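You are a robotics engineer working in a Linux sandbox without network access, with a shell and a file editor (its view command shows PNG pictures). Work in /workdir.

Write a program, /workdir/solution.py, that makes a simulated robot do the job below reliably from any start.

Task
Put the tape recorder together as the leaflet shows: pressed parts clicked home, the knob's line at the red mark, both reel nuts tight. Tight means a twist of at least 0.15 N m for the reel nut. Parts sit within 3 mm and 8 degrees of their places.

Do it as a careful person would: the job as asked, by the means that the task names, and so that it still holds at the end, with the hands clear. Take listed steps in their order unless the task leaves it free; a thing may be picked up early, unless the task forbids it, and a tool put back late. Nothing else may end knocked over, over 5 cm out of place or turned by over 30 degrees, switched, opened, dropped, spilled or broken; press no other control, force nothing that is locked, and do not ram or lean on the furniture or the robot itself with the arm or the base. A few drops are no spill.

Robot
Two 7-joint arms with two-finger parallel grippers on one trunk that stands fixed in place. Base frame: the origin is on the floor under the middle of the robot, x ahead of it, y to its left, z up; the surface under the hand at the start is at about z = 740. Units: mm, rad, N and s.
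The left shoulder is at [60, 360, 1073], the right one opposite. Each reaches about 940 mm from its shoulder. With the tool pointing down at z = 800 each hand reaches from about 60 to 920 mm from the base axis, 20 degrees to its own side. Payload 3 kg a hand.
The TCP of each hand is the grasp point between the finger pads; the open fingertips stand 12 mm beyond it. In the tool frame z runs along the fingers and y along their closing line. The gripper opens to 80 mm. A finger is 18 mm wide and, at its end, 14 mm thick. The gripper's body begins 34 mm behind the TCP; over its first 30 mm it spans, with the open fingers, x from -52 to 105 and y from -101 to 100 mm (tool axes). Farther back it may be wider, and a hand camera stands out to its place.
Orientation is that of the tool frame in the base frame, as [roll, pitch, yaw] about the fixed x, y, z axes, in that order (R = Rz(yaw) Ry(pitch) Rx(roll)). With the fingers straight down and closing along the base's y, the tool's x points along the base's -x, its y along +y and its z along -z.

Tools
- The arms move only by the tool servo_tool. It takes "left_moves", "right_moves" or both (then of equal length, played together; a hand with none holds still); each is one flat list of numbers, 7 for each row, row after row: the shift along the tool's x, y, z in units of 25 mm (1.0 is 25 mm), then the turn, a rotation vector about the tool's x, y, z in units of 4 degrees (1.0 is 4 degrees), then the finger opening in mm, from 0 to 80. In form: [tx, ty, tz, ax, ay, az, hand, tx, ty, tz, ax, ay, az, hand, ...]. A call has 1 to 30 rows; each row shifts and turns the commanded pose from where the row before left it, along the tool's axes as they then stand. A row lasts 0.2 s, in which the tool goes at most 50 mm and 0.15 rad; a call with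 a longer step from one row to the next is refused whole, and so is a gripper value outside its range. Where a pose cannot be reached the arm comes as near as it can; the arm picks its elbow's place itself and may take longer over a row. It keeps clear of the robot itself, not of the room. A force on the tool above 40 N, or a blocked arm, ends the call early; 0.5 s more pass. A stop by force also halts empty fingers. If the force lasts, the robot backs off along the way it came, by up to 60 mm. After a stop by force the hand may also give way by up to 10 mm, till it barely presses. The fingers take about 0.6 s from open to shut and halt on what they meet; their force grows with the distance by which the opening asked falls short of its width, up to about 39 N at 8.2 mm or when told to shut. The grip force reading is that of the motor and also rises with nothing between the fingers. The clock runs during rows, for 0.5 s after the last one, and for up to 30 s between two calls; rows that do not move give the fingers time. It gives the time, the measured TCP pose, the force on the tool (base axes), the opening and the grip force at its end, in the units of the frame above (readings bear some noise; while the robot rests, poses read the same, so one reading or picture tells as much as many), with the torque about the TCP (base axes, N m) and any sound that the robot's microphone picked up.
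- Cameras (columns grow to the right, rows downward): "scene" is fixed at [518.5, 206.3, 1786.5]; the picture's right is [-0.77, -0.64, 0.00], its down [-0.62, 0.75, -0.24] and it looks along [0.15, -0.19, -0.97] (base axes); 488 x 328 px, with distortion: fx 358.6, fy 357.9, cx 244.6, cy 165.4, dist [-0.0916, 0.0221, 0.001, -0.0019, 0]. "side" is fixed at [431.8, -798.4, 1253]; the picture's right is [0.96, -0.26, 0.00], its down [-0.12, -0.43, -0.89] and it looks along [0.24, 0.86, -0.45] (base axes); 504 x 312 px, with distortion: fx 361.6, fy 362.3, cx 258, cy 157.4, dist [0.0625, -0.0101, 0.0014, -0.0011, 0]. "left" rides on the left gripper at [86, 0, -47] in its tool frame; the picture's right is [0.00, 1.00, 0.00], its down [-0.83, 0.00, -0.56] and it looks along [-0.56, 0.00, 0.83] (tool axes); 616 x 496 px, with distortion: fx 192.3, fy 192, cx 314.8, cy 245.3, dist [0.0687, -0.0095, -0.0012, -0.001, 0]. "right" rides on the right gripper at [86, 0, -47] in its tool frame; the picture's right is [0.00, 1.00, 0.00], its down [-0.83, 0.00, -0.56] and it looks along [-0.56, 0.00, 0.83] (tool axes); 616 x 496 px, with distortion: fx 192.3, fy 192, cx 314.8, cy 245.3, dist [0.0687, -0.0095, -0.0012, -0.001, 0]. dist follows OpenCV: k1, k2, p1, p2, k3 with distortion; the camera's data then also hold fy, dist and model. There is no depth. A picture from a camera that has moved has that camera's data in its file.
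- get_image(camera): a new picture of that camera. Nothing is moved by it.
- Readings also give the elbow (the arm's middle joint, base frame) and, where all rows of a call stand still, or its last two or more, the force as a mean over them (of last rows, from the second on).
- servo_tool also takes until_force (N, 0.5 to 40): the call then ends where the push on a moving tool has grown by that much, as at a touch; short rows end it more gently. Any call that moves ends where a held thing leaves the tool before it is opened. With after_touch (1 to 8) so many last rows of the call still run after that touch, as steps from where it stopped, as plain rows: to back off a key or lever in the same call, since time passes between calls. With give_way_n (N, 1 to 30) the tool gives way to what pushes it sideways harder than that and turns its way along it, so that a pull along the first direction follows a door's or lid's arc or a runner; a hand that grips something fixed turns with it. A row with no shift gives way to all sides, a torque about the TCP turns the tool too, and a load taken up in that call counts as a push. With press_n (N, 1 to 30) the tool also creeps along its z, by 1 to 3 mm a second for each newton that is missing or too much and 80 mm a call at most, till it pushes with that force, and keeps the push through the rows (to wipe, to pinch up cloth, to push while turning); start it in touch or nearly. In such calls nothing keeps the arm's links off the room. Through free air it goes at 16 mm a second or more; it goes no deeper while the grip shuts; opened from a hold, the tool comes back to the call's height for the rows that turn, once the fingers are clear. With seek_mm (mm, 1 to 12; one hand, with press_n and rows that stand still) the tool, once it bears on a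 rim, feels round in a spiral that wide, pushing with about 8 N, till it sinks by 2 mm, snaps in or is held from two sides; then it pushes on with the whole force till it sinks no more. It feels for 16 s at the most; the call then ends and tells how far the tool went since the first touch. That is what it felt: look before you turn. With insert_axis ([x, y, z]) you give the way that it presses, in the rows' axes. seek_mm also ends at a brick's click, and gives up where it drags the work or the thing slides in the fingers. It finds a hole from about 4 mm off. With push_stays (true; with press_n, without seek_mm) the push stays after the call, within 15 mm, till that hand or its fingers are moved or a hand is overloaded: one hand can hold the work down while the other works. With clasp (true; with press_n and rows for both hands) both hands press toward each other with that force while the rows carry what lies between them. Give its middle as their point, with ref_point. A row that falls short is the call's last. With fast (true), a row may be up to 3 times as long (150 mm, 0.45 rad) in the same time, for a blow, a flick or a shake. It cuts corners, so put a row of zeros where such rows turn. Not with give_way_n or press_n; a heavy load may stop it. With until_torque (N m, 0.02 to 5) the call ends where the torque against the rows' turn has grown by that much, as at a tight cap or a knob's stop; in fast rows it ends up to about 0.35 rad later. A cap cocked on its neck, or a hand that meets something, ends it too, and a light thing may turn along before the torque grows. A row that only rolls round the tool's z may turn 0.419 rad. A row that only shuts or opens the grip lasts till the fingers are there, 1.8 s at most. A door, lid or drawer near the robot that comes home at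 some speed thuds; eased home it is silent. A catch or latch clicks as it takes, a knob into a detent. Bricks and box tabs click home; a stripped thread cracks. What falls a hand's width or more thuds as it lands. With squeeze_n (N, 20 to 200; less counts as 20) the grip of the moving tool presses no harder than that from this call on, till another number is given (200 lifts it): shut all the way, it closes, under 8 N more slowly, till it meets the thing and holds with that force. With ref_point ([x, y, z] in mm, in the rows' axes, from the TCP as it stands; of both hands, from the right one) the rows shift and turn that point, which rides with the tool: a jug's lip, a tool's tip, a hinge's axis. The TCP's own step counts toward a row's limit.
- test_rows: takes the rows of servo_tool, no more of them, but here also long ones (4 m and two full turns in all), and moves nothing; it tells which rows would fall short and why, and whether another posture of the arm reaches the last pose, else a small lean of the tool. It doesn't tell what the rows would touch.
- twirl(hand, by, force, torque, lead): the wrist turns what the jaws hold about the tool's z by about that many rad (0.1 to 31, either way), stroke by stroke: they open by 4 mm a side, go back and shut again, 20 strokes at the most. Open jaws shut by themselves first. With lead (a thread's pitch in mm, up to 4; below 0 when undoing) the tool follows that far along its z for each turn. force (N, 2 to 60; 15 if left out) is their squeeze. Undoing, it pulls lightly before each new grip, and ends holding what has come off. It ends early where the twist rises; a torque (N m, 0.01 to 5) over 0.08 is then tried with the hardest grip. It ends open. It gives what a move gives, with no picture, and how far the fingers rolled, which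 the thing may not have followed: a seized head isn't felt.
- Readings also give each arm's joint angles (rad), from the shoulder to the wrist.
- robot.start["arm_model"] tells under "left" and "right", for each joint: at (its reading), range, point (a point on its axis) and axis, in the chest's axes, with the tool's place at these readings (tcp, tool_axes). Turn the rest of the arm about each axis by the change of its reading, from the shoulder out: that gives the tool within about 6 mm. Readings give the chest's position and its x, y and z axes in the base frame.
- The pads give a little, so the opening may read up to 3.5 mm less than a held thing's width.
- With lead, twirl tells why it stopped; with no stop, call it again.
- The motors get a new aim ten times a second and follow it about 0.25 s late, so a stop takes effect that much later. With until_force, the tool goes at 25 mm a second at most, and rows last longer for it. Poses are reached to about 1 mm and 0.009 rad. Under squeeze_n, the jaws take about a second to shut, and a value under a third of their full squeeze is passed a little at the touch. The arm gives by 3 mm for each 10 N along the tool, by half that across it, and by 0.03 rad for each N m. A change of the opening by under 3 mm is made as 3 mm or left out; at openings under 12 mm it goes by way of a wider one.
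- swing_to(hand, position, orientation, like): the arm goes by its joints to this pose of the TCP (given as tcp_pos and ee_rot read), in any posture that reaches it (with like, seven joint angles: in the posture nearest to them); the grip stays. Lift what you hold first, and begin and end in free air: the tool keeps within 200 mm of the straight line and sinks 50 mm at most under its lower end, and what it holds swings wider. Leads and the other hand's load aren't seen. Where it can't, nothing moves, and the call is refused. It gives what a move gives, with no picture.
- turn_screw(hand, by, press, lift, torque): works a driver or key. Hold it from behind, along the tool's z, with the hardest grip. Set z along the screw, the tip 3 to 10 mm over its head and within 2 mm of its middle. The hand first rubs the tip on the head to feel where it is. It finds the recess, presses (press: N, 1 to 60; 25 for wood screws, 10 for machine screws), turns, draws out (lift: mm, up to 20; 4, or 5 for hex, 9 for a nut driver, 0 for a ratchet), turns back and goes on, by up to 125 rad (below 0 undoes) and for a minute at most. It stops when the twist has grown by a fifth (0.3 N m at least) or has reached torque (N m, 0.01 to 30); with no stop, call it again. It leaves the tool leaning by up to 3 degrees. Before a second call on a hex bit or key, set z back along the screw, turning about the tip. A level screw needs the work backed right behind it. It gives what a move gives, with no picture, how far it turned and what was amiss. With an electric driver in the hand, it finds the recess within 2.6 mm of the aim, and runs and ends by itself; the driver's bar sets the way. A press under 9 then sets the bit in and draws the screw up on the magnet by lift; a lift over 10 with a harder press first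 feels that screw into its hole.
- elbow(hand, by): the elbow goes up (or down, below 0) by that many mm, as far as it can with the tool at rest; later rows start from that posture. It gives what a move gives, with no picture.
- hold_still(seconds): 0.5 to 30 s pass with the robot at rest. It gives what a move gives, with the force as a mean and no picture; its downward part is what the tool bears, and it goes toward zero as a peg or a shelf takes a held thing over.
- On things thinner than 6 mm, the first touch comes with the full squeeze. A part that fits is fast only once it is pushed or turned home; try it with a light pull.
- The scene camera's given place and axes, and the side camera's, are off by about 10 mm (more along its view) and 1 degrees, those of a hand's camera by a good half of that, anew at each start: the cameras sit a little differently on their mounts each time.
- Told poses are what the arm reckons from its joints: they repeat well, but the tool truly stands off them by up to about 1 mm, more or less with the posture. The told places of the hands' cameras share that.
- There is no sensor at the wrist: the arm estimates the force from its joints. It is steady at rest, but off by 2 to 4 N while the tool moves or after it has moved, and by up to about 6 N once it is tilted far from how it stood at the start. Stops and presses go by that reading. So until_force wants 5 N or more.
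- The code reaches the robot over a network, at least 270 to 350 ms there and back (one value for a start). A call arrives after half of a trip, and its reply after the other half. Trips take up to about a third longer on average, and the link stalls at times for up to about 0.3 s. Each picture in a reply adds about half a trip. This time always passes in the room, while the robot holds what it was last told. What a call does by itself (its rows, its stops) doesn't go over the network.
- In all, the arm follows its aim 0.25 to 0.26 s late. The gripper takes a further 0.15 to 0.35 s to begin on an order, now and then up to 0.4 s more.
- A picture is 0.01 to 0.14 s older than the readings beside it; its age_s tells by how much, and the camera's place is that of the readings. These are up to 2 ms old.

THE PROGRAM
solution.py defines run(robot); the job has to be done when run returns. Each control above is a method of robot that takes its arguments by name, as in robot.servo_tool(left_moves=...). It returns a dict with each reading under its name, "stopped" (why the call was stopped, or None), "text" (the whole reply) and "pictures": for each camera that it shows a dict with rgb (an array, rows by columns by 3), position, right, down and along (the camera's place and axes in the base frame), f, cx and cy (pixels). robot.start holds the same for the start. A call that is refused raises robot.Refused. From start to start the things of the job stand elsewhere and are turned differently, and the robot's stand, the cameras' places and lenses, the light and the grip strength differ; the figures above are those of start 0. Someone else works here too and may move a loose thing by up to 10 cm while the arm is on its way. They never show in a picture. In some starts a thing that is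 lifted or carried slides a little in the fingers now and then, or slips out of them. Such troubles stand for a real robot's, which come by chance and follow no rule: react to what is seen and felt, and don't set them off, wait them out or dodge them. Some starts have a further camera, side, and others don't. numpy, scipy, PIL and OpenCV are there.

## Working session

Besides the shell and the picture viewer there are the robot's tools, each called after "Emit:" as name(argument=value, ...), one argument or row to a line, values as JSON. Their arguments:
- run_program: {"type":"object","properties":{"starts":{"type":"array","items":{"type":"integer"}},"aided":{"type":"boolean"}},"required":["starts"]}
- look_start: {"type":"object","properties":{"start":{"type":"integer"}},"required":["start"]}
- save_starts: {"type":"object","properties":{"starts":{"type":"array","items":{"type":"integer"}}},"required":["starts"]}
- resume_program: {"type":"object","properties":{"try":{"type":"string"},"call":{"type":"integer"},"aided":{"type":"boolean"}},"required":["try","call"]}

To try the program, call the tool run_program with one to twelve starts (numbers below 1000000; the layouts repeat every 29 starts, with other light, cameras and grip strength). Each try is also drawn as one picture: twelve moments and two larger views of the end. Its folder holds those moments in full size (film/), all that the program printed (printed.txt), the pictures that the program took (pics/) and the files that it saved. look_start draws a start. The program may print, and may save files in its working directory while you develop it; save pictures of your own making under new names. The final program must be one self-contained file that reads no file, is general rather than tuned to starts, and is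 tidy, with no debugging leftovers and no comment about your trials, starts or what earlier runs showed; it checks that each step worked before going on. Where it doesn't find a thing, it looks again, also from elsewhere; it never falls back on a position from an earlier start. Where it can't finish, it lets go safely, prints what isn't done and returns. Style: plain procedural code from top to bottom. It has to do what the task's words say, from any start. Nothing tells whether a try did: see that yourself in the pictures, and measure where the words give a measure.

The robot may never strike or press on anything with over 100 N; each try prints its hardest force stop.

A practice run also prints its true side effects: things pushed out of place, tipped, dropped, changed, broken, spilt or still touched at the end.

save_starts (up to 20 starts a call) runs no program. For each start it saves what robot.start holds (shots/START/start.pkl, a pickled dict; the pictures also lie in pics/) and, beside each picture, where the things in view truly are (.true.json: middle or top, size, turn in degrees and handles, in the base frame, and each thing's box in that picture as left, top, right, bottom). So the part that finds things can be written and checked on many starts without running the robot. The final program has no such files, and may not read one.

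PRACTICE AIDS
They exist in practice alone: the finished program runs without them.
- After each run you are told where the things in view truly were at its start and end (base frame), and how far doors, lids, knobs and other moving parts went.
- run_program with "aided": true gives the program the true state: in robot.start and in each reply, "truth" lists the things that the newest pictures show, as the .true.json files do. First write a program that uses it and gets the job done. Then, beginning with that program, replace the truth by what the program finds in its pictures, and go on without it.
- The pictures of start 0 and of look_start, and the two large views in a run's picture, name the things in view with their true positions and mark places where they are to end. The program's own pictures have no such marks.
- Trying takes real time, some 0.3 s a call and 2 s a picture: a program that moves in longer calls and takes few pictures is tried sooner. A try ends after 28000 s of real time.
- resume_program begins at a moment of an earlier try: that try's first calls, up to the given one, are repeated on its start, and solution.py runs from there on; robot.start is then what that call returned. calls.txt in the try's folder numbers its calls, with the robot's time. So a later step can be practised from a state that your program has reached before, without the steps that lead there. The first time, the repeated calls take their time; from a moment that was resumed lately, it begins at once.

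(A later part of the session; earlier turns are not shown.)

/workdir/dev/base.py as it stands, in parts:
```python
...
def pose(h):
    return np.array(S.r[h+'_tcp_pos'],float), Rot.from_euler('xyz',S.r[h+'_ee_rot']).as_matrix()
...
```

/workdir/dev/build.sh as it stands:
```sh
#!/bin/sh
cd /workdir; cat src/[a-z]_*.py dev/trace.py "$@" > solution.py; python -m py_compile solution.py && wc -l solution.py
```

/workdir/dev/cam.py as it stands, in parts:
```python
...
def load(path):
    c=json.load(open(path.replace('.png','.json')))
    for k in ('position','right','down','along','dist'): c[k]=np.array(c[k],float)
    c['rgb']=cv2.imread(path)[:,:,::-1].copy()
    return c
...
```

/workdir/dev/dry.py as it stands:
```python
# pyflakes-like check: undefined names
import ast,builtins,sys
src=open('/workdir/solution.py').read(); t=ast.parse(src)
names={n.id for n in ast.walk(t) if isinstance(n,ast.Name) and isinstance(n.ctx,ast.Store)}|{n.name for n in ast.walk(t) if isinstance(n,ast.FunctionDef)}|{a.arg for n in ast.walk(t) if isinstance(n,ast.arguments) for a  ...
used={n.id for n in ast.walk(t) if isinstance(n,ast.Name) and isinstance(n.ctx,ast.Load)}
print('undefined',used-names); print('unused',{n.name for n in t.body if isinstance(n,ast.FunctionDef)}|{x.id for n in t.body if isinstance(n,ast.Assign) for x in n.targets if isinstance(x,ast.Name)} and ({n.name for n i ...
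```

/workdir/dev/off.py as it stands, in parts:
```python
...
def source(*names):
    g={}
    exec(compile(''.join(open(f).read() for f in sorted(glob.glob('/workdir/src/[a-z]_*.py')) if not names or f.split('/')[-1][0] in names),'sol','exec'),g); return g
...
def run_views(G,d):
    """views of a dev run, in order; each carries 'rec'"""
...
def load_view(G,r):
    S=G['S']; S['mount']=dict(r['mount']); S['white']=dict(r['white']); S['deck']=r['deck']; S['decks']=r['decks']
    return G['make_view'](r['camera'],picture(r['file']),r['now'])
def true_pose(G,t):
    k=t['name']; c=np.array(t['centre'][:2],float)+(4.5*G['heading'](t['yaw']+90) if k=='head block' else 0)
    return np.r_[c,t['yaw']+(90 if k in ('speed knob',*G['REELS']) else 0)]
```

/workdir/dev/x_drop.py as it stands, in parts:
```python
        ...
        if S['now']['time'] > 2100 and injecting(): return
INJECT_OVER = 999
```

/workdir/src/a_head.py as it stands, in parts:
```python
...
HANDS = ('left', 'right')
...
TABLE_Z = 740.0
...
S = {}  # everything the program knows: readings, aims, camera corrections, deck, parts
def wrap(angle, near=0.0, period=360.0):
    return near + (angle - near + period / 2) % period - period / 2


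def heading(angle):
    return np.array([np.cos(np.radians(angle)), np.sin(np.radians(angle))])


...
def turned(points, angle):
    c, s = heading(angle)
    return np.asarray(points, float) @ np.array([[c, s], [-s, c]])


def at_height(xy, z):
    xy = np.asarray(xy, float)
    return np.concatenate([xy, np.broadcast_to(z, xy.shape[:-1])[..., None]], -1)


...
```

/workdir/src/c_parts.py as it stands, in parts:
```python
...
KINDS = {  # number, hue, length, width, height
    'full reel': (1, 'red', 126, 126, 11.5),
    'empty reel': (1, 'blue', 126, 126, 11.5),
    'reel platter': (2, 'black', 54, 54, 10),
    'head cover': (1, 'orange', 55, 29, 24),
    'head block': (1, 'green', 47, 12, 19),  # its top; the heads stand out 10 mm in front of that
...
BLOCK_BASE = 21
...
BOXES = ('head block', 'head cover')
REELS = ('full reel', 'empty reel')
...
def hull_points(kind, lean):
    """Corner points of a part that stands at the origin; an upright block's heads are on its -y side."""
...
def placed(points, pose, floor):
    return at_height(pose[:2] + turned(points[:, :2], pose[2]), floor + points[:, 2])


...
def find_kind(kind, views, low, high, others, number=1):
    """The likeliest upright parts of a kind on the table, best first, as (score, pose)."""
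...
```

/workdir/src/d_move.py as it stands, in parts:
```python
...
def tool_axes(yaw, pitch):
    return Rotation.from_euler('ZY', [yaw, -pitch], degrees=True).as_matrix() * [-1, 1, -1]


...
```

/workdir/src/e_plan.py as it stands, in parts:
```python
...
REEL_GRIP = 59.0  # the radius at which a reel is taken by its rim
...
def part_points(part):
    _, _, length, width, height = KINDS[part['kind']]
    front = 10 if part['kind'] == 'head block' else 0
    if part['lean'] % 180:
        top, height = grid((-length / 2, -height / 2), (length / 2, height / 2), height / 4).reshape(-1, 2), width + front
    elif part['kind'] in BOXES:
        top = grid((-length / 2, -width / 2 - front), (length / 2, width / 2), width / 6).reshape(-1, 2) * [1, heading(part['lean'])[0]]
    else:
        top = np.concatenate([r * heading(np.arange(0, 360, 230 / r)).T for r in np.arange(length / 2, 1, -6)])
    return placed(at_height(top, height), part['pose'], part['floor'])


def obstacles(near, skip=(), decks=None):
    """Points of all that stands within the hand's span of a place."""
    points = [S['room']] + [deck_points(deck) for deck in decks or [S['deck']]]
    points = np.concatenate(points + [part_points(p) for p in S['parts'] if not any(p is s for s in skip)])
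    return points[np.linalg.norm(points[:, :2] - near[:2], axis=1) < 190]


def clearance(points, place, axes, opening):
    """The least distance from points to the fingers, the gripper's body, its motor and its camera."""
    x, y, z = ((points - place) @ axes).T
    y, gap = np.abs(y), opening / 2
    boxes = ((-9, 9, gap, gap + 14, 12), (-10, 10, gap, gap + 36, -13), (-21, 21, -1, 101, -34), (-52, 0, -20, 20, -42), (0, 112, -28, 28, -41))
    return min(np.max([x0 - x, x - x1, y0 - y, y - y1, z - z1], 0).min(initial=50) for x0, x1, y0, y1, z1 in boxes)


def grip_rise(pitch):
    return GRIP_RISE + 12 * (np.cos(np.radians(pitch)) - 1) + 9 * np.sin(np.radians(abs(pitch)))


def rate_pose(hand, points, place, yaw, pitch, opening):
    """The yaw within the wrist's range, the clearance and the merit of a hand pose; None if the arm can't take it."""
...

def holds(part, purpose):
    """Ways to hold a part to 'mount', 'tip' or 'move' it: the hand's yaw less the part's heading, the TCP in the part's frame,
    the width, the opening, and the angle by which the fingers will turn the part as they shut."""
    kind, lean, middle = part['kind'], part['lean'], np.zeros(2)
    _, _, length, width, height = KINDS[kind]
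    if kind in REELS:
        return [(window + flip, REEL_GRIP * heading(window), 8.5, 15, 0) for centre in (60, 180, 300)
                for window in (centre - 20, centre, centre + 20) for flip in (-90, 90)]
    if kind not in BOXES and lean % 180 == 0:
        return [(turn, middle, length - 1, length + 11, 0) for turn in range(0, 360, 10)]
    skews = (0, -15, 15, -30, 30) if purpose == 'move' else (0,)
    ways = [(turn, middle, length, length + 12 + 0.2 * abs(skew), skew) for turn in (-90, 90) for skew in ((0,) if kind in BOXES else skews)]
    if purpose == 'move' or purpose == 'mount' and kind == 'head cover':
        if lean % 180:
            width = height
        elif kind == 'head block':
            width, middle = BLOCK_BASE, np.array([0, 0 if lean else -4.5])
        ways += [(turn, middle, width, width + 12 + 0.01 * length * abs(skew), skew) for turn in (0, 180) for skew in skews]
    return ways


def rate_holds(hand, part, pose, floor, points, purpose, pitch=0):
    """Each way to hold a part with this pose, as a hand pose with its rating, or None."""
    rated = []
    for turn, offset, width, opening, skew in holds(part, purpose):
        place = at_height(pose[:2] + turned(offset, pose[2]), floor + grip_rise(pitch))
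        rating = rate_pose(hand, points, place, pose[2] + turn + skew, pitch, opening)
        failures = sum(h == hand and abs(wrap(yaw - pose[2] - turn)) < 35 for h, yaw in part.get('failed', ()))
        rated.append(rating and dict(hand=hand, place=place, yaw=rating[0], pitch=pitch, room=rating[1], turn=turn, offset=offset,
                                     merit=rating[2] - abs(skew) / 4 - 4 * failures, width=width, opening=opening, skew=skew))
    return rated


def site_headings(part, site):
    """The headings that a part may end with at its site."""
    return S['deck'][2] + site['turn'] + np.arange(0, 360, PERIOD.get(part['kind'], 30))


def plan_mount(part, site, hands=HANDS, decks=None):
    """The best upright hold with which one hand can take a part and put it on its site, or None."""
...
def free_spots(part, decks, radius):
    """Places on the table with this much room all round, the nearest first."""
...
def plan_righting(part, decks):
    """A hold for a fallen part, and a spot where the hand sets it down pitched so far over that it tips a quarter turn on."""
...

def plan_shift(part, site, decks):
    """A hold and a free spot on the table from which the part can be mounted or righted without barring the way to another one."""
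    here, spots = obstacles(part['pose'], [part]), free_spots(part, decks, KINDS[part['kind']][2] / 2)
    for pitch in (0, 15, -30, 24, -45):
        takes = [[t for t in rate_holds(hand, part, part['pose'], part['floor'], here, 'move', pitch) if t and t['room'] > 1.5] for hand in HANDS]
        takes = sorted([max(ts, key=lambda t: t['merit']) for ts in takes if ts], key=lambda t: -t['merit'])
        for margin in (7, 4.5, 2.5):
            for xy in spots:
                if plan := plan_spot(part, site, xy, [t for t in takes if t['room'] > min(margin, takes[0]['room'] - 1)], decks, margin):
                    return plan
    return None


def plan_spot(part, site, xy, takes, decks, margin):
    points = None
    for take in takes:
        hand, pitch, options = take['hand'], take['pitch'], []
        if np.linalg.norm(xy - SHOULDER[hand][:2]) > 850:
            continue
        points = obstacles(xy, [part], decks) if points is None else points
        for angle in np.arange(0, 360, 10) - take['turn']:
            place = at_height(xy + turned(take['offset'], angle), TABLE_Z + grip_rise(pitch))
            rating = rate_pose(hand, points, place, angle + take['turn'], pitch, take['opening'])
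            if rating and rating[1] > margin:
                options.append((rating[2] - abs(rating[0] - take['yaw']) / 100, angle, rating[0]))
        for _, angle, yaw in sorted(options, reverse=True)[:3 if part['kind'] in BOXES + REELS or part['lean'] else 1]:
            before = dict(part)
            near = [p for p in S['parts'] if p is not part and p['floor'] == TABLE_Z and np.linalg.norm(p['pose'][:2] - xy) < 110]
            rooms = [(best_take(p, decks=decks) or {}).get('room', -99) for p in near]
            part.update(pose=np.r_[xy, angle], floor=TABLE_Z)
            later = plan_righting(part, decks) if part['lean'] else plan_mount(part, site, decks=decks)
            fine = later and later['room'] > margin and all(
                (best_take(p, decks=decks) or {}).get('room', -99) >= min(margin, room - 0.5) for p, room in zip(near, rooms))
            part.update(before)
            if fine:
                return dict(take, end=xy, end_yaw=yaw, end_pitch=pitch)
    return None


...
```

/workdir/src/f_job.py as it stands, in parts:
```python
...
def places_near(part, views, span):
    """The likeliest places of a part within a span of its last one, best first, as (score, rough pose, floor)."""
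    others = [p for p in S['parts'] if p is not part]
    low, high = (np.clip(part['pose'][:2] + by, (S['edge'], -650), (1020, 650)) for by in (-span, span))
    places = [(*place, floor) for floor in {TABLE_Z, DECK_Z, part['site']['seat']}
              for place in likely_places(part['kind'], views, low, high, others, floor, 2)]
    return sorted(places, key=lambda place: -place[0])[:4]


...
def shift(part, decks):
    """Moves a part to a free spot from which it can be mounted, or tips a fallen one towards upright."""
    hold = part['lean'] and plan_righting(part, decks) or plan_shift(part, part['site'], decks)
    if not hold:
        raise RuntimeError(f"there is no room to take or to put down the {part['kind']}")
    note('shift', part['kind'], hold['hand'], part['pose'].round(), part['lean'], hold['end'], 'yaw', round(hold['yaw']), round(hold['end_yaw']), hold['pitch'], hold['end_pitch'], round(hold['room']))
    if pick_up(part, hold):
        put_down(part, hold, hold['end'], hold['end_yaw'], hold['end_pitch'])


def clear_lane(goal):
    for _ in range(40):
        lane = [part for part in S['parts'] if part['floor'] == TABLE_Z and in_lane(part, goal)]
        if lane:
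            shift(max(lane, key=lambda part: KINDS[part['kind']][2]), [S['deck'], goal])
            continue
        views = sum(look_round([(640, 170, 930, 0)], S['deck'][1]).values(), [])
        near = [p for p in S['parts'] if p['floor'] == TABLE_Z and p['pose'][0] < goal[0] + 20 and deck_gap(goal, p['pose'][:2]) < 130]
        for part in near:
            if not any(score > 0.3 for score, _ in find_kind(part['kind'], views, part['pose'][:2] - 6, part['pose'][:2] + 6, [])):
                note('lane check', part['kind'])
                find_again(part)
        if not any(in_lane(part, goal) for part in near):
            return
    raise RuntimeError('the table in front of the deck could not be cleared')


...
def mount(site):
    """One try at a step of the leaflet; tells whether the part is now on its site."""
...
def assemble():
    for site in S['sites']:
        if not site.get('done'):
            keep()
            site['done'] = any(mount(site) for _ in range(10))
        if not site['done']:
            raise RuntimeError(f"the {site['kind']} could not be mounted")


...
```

```bash
cd /workdir && nproc && free -g | head -2 && cat > dev/cover.py <<'EOF'
"""planner coverage for dropped parts: cover.py N [seed] [near]"""
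from off import *
import copy, multiprocessing as mp, os
cv2.setNumThreads(1)
N=int(sys.argv[1]); seed=int(sys.argv[2]) if len(sys.argv)>2 else 0; NEAR=float(sys.argv[3]) if len(sys.argv)>3 else 999
G=source(*'abcdef'); S=G['S']; G['note']=lambda *a:None
states=[f for f in sorted(glob.glob('/workdir/runs/02[45]_*/state2.pkl'))]
KIND=['head block']*5+['reel platter']*3+['head cover']*2+['speed knob','pinch roller','guide roller','roller cap','reel nut','full reel','empty reel']
def scenario(i):
    rng=np.random.default_rng([seed,i]); f=states[rng.integers(len(states))]; S.clear(); S.update(pickle.load(open(f,'rb'))); kind=KIND[rng.integers(len(KIND))]
    sites=[s for s in S['sites'] if s['kind']==kind]; site=sites[rng.integers(len(sites))]
    for s in S['sites']:
        if s is site: break
        s['part'].update(pose=np.r_[G['from_deck'](S['deck'],s['uv']),S['deck'][2]+s['turn']],floor=s['seat']); s['done']=True
    part=site['part']; a=part['pose'][:2].copy(); b=G['from_deck'](S['deck'],site['uv']); L=G['KINDS'][kind]
    for _ in range(3000):
        lean=0 if kind in G['REELS']+('reel platter',) else rng.choice([0,90,-90,180] if kind in G['HOLLOW'] else [0,90])
        part.update(pose=np.r_[a+rng.uniform()*(b-a)+rng.normal(0,25,2),rng.uniform(0,360)],lean=int(lean),fell=True); P=G['part_points'](part)[:,:2]
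        gap=G['deck_gap'](S['deck'],P).min()
        if gap<1 or gap>NEAR or P[:,0].min()<S['edge']: continue
        O=np.concatenate([G['part_points'](p) for p in S['parts'] if p is not part and p['floor']==740]+[S['room']])[:,:2]
        if G['cKDTree'](O).query(P)[0].min()>5: return f,part,site,gap
    return f,None,None,None
def job(i):
    f,part,site,gap=scenario(i)
    if part is None: return None
    t0=time.process_time(); desc=(i,f[14:-11],part['kind'],part['pose'].round(),part['lean'],round(gap)); steps=[]
    for _ in range(8):
        if not part['lean'] and G['plan_mount'](part,site): return True,desc,steps,round(time.process_time()-t0)
        if 'plan_move' in G: p,hold=G['plan_move'](part,[S['deck']])
        else: p,hold=part,part['lean'] and G['plan_righting'](part,[S['deck']]) or G['plan_shift'](part,site,[S['deck']])
        if not hold: break
        steps.append((p['kind'] if p is not part else '',hold['pitch'],hold['end_pitch'],round(hold['room'])))
        p.update(pose=np.r_[hold['end'],hold['end_yaw']-hold['turn']])
        if hold['pitch']!=hold['end_pitch']: p['lean']=90 if p['lean']==180 else 0
    return False,desc,steps,round(time.process_time()-t0)
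if __name__=='__main__':
    with mp.Pool(os.cpu_count()) as P: R=[r for r in P.map(job,range(N),1) if r]
    for r in R:
        if not r[0] or r[3]>25: print(r)
    print(sum(r[0] for r in R),'of',len(R),'mean steps',np.mean([len(r[2]) for r in R]),'max t',max(r[3] for r in R))
EOF
cd dev && OMP_NUM_THREADS=1 OPENBLAS_NUM_THREADS=1 timeout 560 python cover.py 150
```

```text
2
               total        used        free      shared  buff/cache   available
Mem:               3           0           3           0           0           3
(False, (16, '024_start6', 'roller cap', array([ 685., -246.,   49.]), 180, 64), [], 0)
(False, (19, '025_start40', 'head block', array([611., 283.,  27.]), 90, 15), [], 0)
(False, (31, '024_start0', 'head block', array([641., 180., 143.]), 90, 7), [], 0)
(False, (38, '025_start43', 'head block', array([590., -79.,  91.]), 180, 5), [], 0)
(False, (50, '024_start7', 'roller cap', array([ 803., -198.,  342.]), 90, 6), [], 0)
(False, (52, '025_start40', 'speed knob', array([649., -67., 337.]), -90, 14), [], 0)
(False, (54, '025_start40', 'roller cap', array([730., -63., 341.]), 0, 15), [], 0)
(False, (56, '025_start57', 'speed knob', array([668., -93., 271.]), -90, 4), [], 0)
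(False, (57, '025_start42', 'head cover', array([806., 182.,  93.]), -90, 4), [], 8)
(False, (58, '025_start52', 'head cover', array([681., 282.,  18.]), 0, 22), [], 0)
(False, (63, '024_start0', 'head cover', array([650., 232., 210.]), 180, 55), [], 0)
(False, (68, '025_start52', 'head block', array([630., -80., 209.]), -90, 9), [], 0)
(False, (69, '025_start41', 'head cover', array([624., 191., 335.]), 0, 2), [], 0)
(False, (73, '025_start55', 'head block', array([718., 178.,  74.]), 90, 101), [], 0)
(False, (76, '025_start52', 'head block', array([668., -77.,  42.]), 0, 6), [], 0)
(False, (82, '025_start42', 'head block', array([ 700., -187.,  298.]), 90, 23), [], 0)
(False, (84, '025_start49', 'head block', array([644., 252., 216.]), 90, 8), [], 0)
(False, (86, '025_start52', 'head block', array([ 642., -139.,  275.]), 0, 64), [], 0)
(False, (99, '024_start0', 'head block', array([646., 186.,  44.]), 0, 6), [], 0)
(False, (116, '025_start49', 'head block', array([627., 251., 334.]), 0, 5), [], 0)
(False, (119, '024_start6', 'head block', array([ 679., -232.,  221.]), 0, 30), [], 0)
(False, (122, '025_start45', 'head block', array([ 655., -159.,  333.]), 90, 6), [], 0)
(False, (125, '025_start57', 'reel nut', array([647., -92., 140.]), 90, 1), [], 0)
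(False, (126, '024_start7', 'guide roller', array([ 715., -210.,  112.]), 0, 4), [], 0)
(False, (130, '025_start40', 'roller cap', array([703., -87., 187.]), 90, 40), [], 0)
(False, (132, '025_start42', 'head block', array([ 703., -214.,  265.]), 90, 50), [], 0)
(False, (133, '025_start43', 'head block', array([ 607., -108.,  188.]), 180, 4), [], 0)
(False, (135, '025_start42', 'roller cap', array([ 724., -163.,  103.]), -90, 15), [], 0)
(False, (141, '024_start0', 'roller cap', array([ 738., -150.,  217.]), -90, 3), [], 0)
(False, (143, '025_start45', 'head block', array([ 671., -164.,  178.]), -90, 19), [], 0)
(False, (144, '024_start0', 'head cover', array([661., 219.,  70.]), 90, 37), [], 0)
(False, (145, '024_start7', 'head cover', array([ 673., -270.,   55.]), -90, 44), [], 0)
118 of 150 mean steps 1.0 max t 25
```

```bash
cd /workdir && cp -r src dev/src_bak1 && python - <<'EOF'
import re
p='src/e_plan.py'; s=open(p).read()
s=s.replace('''    return placed(at_height(top, height), part['pose'], part['floor'])
''','''    return placed(np.concatenate([at_height(top, z) for z in {height, min(height, 14)}]), part['pose'], part['floor'])
''')
old=s[s.index("def holds(part, purpose):"):s.index("def site_headings")]
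new='''def holds(part, purpose):
    """Ways to hold a part to 'mount', 'tip', 'move' or 'free' it: the hand's yaw less the part's heading, the TCP in the part's
    frame, the width, the opening, and the angle by which the fingers will turn the part as they shut."""
    kind, lean, middle = part['kind'], part['lean'], np.zeros(2)
    _, _, length, width, height = KINDS[kind]
    if kind in REELS:
        return [(window + flip, REEL_GRIP * heading(window), 8.5, 15, 0) for centre in (60, 180, 300)
                for window in (centre - 20, centre, centre + 20) for flip in (-90, 90)]
    loose = purpose in ('move', 'free')
    skews = (0, -15, 15, -30, 30) if loose else (0,)
    if kind not in BOXES and lean % 180 == 0:
        ways = [(turn, middle, length - 1, length + 11, 0) for turn in range(0, 360, 10)]
    else:
        ways = [(turn, middle, length, length + 12 + 0.01 * width * abs(skew), skew) for turn in (-90, 90) for skew in skews]
        if lean % 180:
            width = height
        elif kind == 'head block':
            width, middle = BLOCK_BASE, np.array([0, 0 if lean else -4.5])
        if loose or purpose == 'mount' and kind == 'head cover':
            ways += [(turn, middle, width, width + 12 + 0.01 * length * abs(skew), skew) for turn in (0, 180) for skew in skews]
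    slides = (-5, 5) if purpose == 'free' else (0,)
    return [(turn, offset + slide * heading(turn), *rest) for turn, offset, *rest in ways for slide in slides]


def rate_holds(hand, part, pose, floor, points, purpose, pitch=0):
    """Each way to hold a part with this pose, as a hand pose with its rating, or None."""
    rated, tall = [], np.ptp(hull_points(part['kind'], part['lean'])[:, 2])
    tall = part_points(part)[:, 2].max() - part['floor']
    lift = 0 if purpose != 'free' else tall - 11 if part['kind'] in BOXES else tall / 2 - 5
    for turn, offset, width, opening, skew in holds(part, purpose):
        place = at_height(pose[:2] + turned(offset, pose[2]), floor + grip_rise(pitch) + lift)
        rating = rate_pose(hand, points, place, pose[2] + turn + skew, pitch, opening)
        failures = sum(h == hand and abs(wrap(yaw - pose[2] - turn)) < 35 for h, yaw in part.get('failed', ()))
        rated.append(rating and dict(hand=hand, place=place, yaw=rating[0], pitch=pitch, room=rating[1], turn=turn, offset=offset,
                                     merit=rating[2] - abs(skew) / 4 - 4 * failures, width=width, opening=opening, skew=skew))
    return rated


'''.replace("rated, tall = [], np.ptp(hull_points(part['kind'], part['lean'])[:, 2])\n    tall = part_points","rated, tall = [], part_points")
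s=s.replace(old,new)
old=s[s.index("def plan_shift("):s.index("def plan_spot(")]
new='''def loose_takes(part, points):
    """The holds that clear these points, in groups of one pitch: the plain ones first, then those high up and off the middle."""
    for purpose, pitches in (('move', (0, 15, -30, 24)), ('free', (0, 12, -15, 18, -30, 24, -38, -45))):
        for pitch in pitches:
            yield [t for hand in HANDS for t in rate_holds(hand, part, part['pose'], part['floor'], points, purpose, pitch) if t and t['room'] > 1.5]


def hand_room(points, hold):
    return clearance(points, hold['place'], tool_axes(hold['yaw'], hold['pitch']), hold['opening'])


def plan_shift(part, decks, spare=None):
    """A hold and a free spot on the table from which the part can be mounted or righted without barring the way to another one."""
    spots = free_spots(part, decks, KINDS[part['kind']][2] / 2)
    for takes in loose_takes(part, obstacles(part['pose'], [part])):
        takes = list({t['hand']: t for t in sorted(takes, key=lambda t: t['merit'])}.values())
        takes.sort(key=lambda t: -t['merit'])
        for margin in (7, 4.5, 2.5) if takes else ():
            for xy in spots:
                if plan := plan_spot(part, xy, [t for t in takes if t['room'] > min(margin, takes[0]['room'] - 1)], decks, margin, spare):
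                    return plan
    return None


def plan_move(part, decks):
    """What to move next so that a part can be mounted, and how: the part itself, or else a neighbour that hems it in."""
    if hold := part['lean'] and plan_righting(part, decks) or plan_shift(part, decks):
        return part, hold
    others = [p for p in S['parts'] if p is not part and p['floor'] == TABLE_Z]
    takes = sum(loose_takes(part, obstacles(part['pose'], [part] + others)), [])
    shapes = [part_points(other) for other in others]
    options = [([o for o, shape in zip(others, shapes) if hand_room(shape, take) < 2], take) for take in takes]
    tried = []
    for in_way, take in sorted(options, key=lambda o: 8 * len(o[0]) + 8 * any(p['kind'] in REELS for p in o[0]) - o[1]['merit']):
        for other in in_way:
            if not any(other is t for t in tried):
                tried.append(other)
                if hold := plan_shift(other, decks, take):
                    return other, hold
    return part, None


'''
s=s.replace(old,new)
s=s.replace("def plan_spot(part, site, xy, takes, decks, margin):","def plan_spot(part, xy, takes, decks, margin, spare):")
s=s.replace('''            later = plan_righting(part, decks) if part['lean'] else plan_mount(part, site, decks=decks)
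''','''            clear = spare is None or hand_room(part_points(part), spare) > 6
            later = clear and (plan_righting(part, decks) if part['lean'] else plan_mount(part, part['site'], decks=decks))
''')
open(p,'w').write(s)
EOF
cd dev && sed -i 's/mp.Pool(os.cpu_count())/mp.Pool(2)/' cover.py && OMP_NUM_THREADS=1 OPENBLAS_NUM_THREADS=1 timeout 570 python cover.py 150
```

```text
(True, (9, '024_start7', 'head cover', array([ 655., -239.,  287.]), 180, 11), [('', 15, 15, 2), ('', 18, -45, 7), ('', -30, -30, 26), ('', 18, -45, 14), ('', -30, -30, 24)], 39)
(True, (19, '025_start40', 'head block', array([611., 283.,  27.]), 90, 15), [('', -30, -30, 9), ('', 0, 18, 15), ('', -30, -30, 11)], 39)
(False, (50, '024_start7', 'roller cap', array([ 803., -198.,  342.]), 90, 6), [], 0)
(True, (112, '024_start0', 'head block', array([666., 343., 279.]), -90, 166), [('', 0, 0, 20), ('', -30, 18, 6)], 27)
(False, (141, '024_start0', 'roller cap', array([ 738., -150.,  217.]), -90, 3), [], 0)
148 of 150 mean steps 1.4066666666666667 max t 39
```

```bash
cd /workdir && grep -H 'lane check' runs/025*/log.txt | cut -c6-80; cat > dev/v16.py <<'EOF'
from off import *
G=source(*'abcdef'); S=G['S']; G['note']=lambda *a:None
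out=[]
for d in sorted(glob.glob('/workdir/runs/025_*')):
    R=run_views(G,d); s=pickle.load(open(d+'/state1.pkl','rb'))
    for i,r in enumerate(R[:-1]):
        p=r['now'][r['camera']+'_tcp_pos']
        if r['camera']=='left' and abs(p[0]-640)<3 and abs(p[2]-930)<3 and R[i+1]['t']-r['t']<1.5 and r['white']:
            V=[load_view(G,x) for x in R[i:i+2]]; T={(t['name'],tuple(t['centre'])):t for x in R[i:i+2] for t in x['truth']}.values()
            for t in T:
                if t['name'] in G['KINDS'] and t['centre'][0]<730 and abs(t['centre'][1]-S['deck'][1])<275 and t['centre'][2]<760:
                    xy=true_pose(G,t)[:2]; k=t['name']
                    a=G['likely_places'](k,V,xy-6,xy+6,[],740.,1); f=G['find_kind'](k,V,xy-6,xy+6,[])
                    sh=xy+np.array([-15,40*np.sign(S['deck'][1]-xy[1])]); b=G['likely_places'](k,V,sh-6,sh+6,[],740.,1); g=G['find_kind'](k,V,sh-6,sh+6,[])
                    row=(d[-7:],k,xy.round(),round(a[0][0],2) if a else 0,round(f[0][0],2) if f else 0,'| off',round(b[0][0],2) if b else 0,round(g[0][0],2) if g else 0)
                    if min(row[3:5])<0.45 or max(row[6:])>0.15: print(*row)
                    out.append(row)
            break
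print(len(out))
EOF
cd dev && python v16.py
```

```text
025_start40/log.txt:248 lane check guide roller
025_start40/log.txt:272 lane check roller cap
025_start40/log.txt:330 lane check guide roller
025_start40/log.txt:381 lane check guide roller
025_start40/log.txt:430 lane check guide roller
025_start41/log.txt:267 lane check reel nut
025_start41/log.txt:294 lane check guide roller
025_start41/log.txt:348 lane check guide roller
025_start41/log.txt:399 lane check guide roller
025_start41/log.txt:442 lane check guide roller
025_start41/log.txt:484 lane check guide roller
025_start41/log.txt:527 lane check guide roller
025_start41/log.txt:580 lane check guide roller
start38 head block [680. 221.] 0.43 0.57 | off 0.14 0.18
start40 guide roller [589. 374.] 0 0 | off 0 0
start40 pinch roller [650. 372.] 0.32 0.56 | off 0 0
start40 head block [597. 321.] 0.91 0.95 | off 0.14 0.19
start41 guide roller [591. 281.] 0 0 | off 0 0
start41 roller cap [ 678. -195.] 0.97 0.76 | off 0.24 0.29
start41 roller cap [ 600. -239.] 0.99 0.94 | off 0.31 0.13
start41 head cover [600. 224.] 1.06 1.0 | off 0.19 0.14
start41 speed knob [ 576. -189.] 0.37 0.57 | off 0 0
start42 reel nut [ 614. -258.] 0.94 0.97 | off 0.17 0.18
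start42 roller cap [627. 262.] 0.89 0.82 | off 0.35 0.27
start42 head block [ 670. -243.] 0.87 0.92 | off 0.16 0.24
start43 head cover [ 720. -213.] 0.78 0.86 | off 0.17 0.18
start45 reel nut [610. 260.] 0.78 0.86 | off 0.25 0.49
start45 head block [ 683. -247.] 0.84 0.85 | off 0.24 0.23
start47 reel nut [618. 220.] 0.83 0.9 | off 0.14 0.21
start49 roller cap [ 601. -164.] 0.99 0.92 | off 0.14 0.16
start52 guide roller [729. 350.] 0.38 0.58 | off 0 0
start54 guide roller [714. 344.] 0.36 0.57 | off 0 0
start55 pinch roller [600. 151.] 0.36 0.6 | off 0 0
start55 head block [706. 177.] 0.78 0.88 | off 0.24 0.19
start57 pinch roller [ 695. -137.] 0.28 0.51 | off 0 0
start57 reel nut [706. 311.] 0.94 0.85 | off 0.15 0.2
start57 roller cap [ 595. -205.] 1.0 0.67 | off 1.0 0.96
start57 head cover [ 635. -199.] 0.81 0.87 | off 0.18 0.14
103
```

```bash
cd /workdir && python - <<'EOF'
p='src/f_job.py'; s=open(p).read()
s=s.replace('''    """Moves a part to a free spot from which it can be mounted, or tips a fallen one towards upright."""
    hold = part['lean'] and plan_righting(part, decks) or plan_shift(part, part['site'], decks)
''','''    """Moves a part to a free spot from which it can be mounted, tips a fallen one towards upright, or makes room round it."""
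    part, hold = plan_move(part, decks)
''')
s=s.replace('''            if not any(score > 0.3 for score, _ in find_kind(part['kind'], views, part['pose'][:2] - 6, part['pose'][:2] + 6, [])):
''','''            found = find_kind(part['kind'], views, part['pose'][:2] - 6, part['pose'][:2] + 6, [])
            if not any(score > 0.3 for score, _ in found) and not part.get('unmoved'):
''')
s=s.replace('''    return sorted(places, key=lambda place: -place[0])[:4]
''','''    foreign = cKDTree(S['room'][:, :2])  # other things on the table may have a part's colour
    return sorted(places, key=lambda place: -place[0] * (0.4 if foreign.query(place[1][:2])[0] < 12 else 1))[:4]
''')
s=s.replace("site['done'] = any(mount(site) for _ in range(10))","site['done'] = any(mount(site) for _ in range(16))")
open(p,'w').write(s)
p='dev/x_drop.py'; s=open(p).read()
s=s.replace("INJECT_OVER = 999","INJECT_OVER = 60").replace("range(10)","range(16)")
open(p,'w').write(s)
EOF
dev/build.sh dev/x_drop.py && python dev/dry.py; cd dev; OMP_NUM_THREADS=1 OPENBLAS_NUM_THREADS=1 timeout 500 python cover.py 60 1 12; python - <<'EOF'
import pickle,glob,numpy as np
for f in sorted(glob.glob('/workdir/runs/025_*/state1.pkl')):
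    s=pickle.load(open(f,'rb')); print(len(s['room']),end=' ')
EOF
```

```text
1769 solution.py
undefined set()
unused {'snapshot'}
(True, (28, '025_start45', 'pinch roller', array([602., 182., 297.]), 90, 11), [('', 12, 12, 2), ('', -30, 18, 9)], 91)
(True, (51, '025_start49', 'head block', array([612., 248., 165.]), -90, 11), [('', -30, -30, 6), ('', 0, 18, 7)], 31)
(True, (57, '024_start7', 'head block', array([663., 117., 162.]), 90, 8), [('', 12, 12, 2), ('', 18, -45, 9)], 65)
60 of 60 mean steps 1.4666666666666666 max t 91
2908 3239 3644 3352 3283 4141 3792 3837 3136 3248 3315 3405 
```

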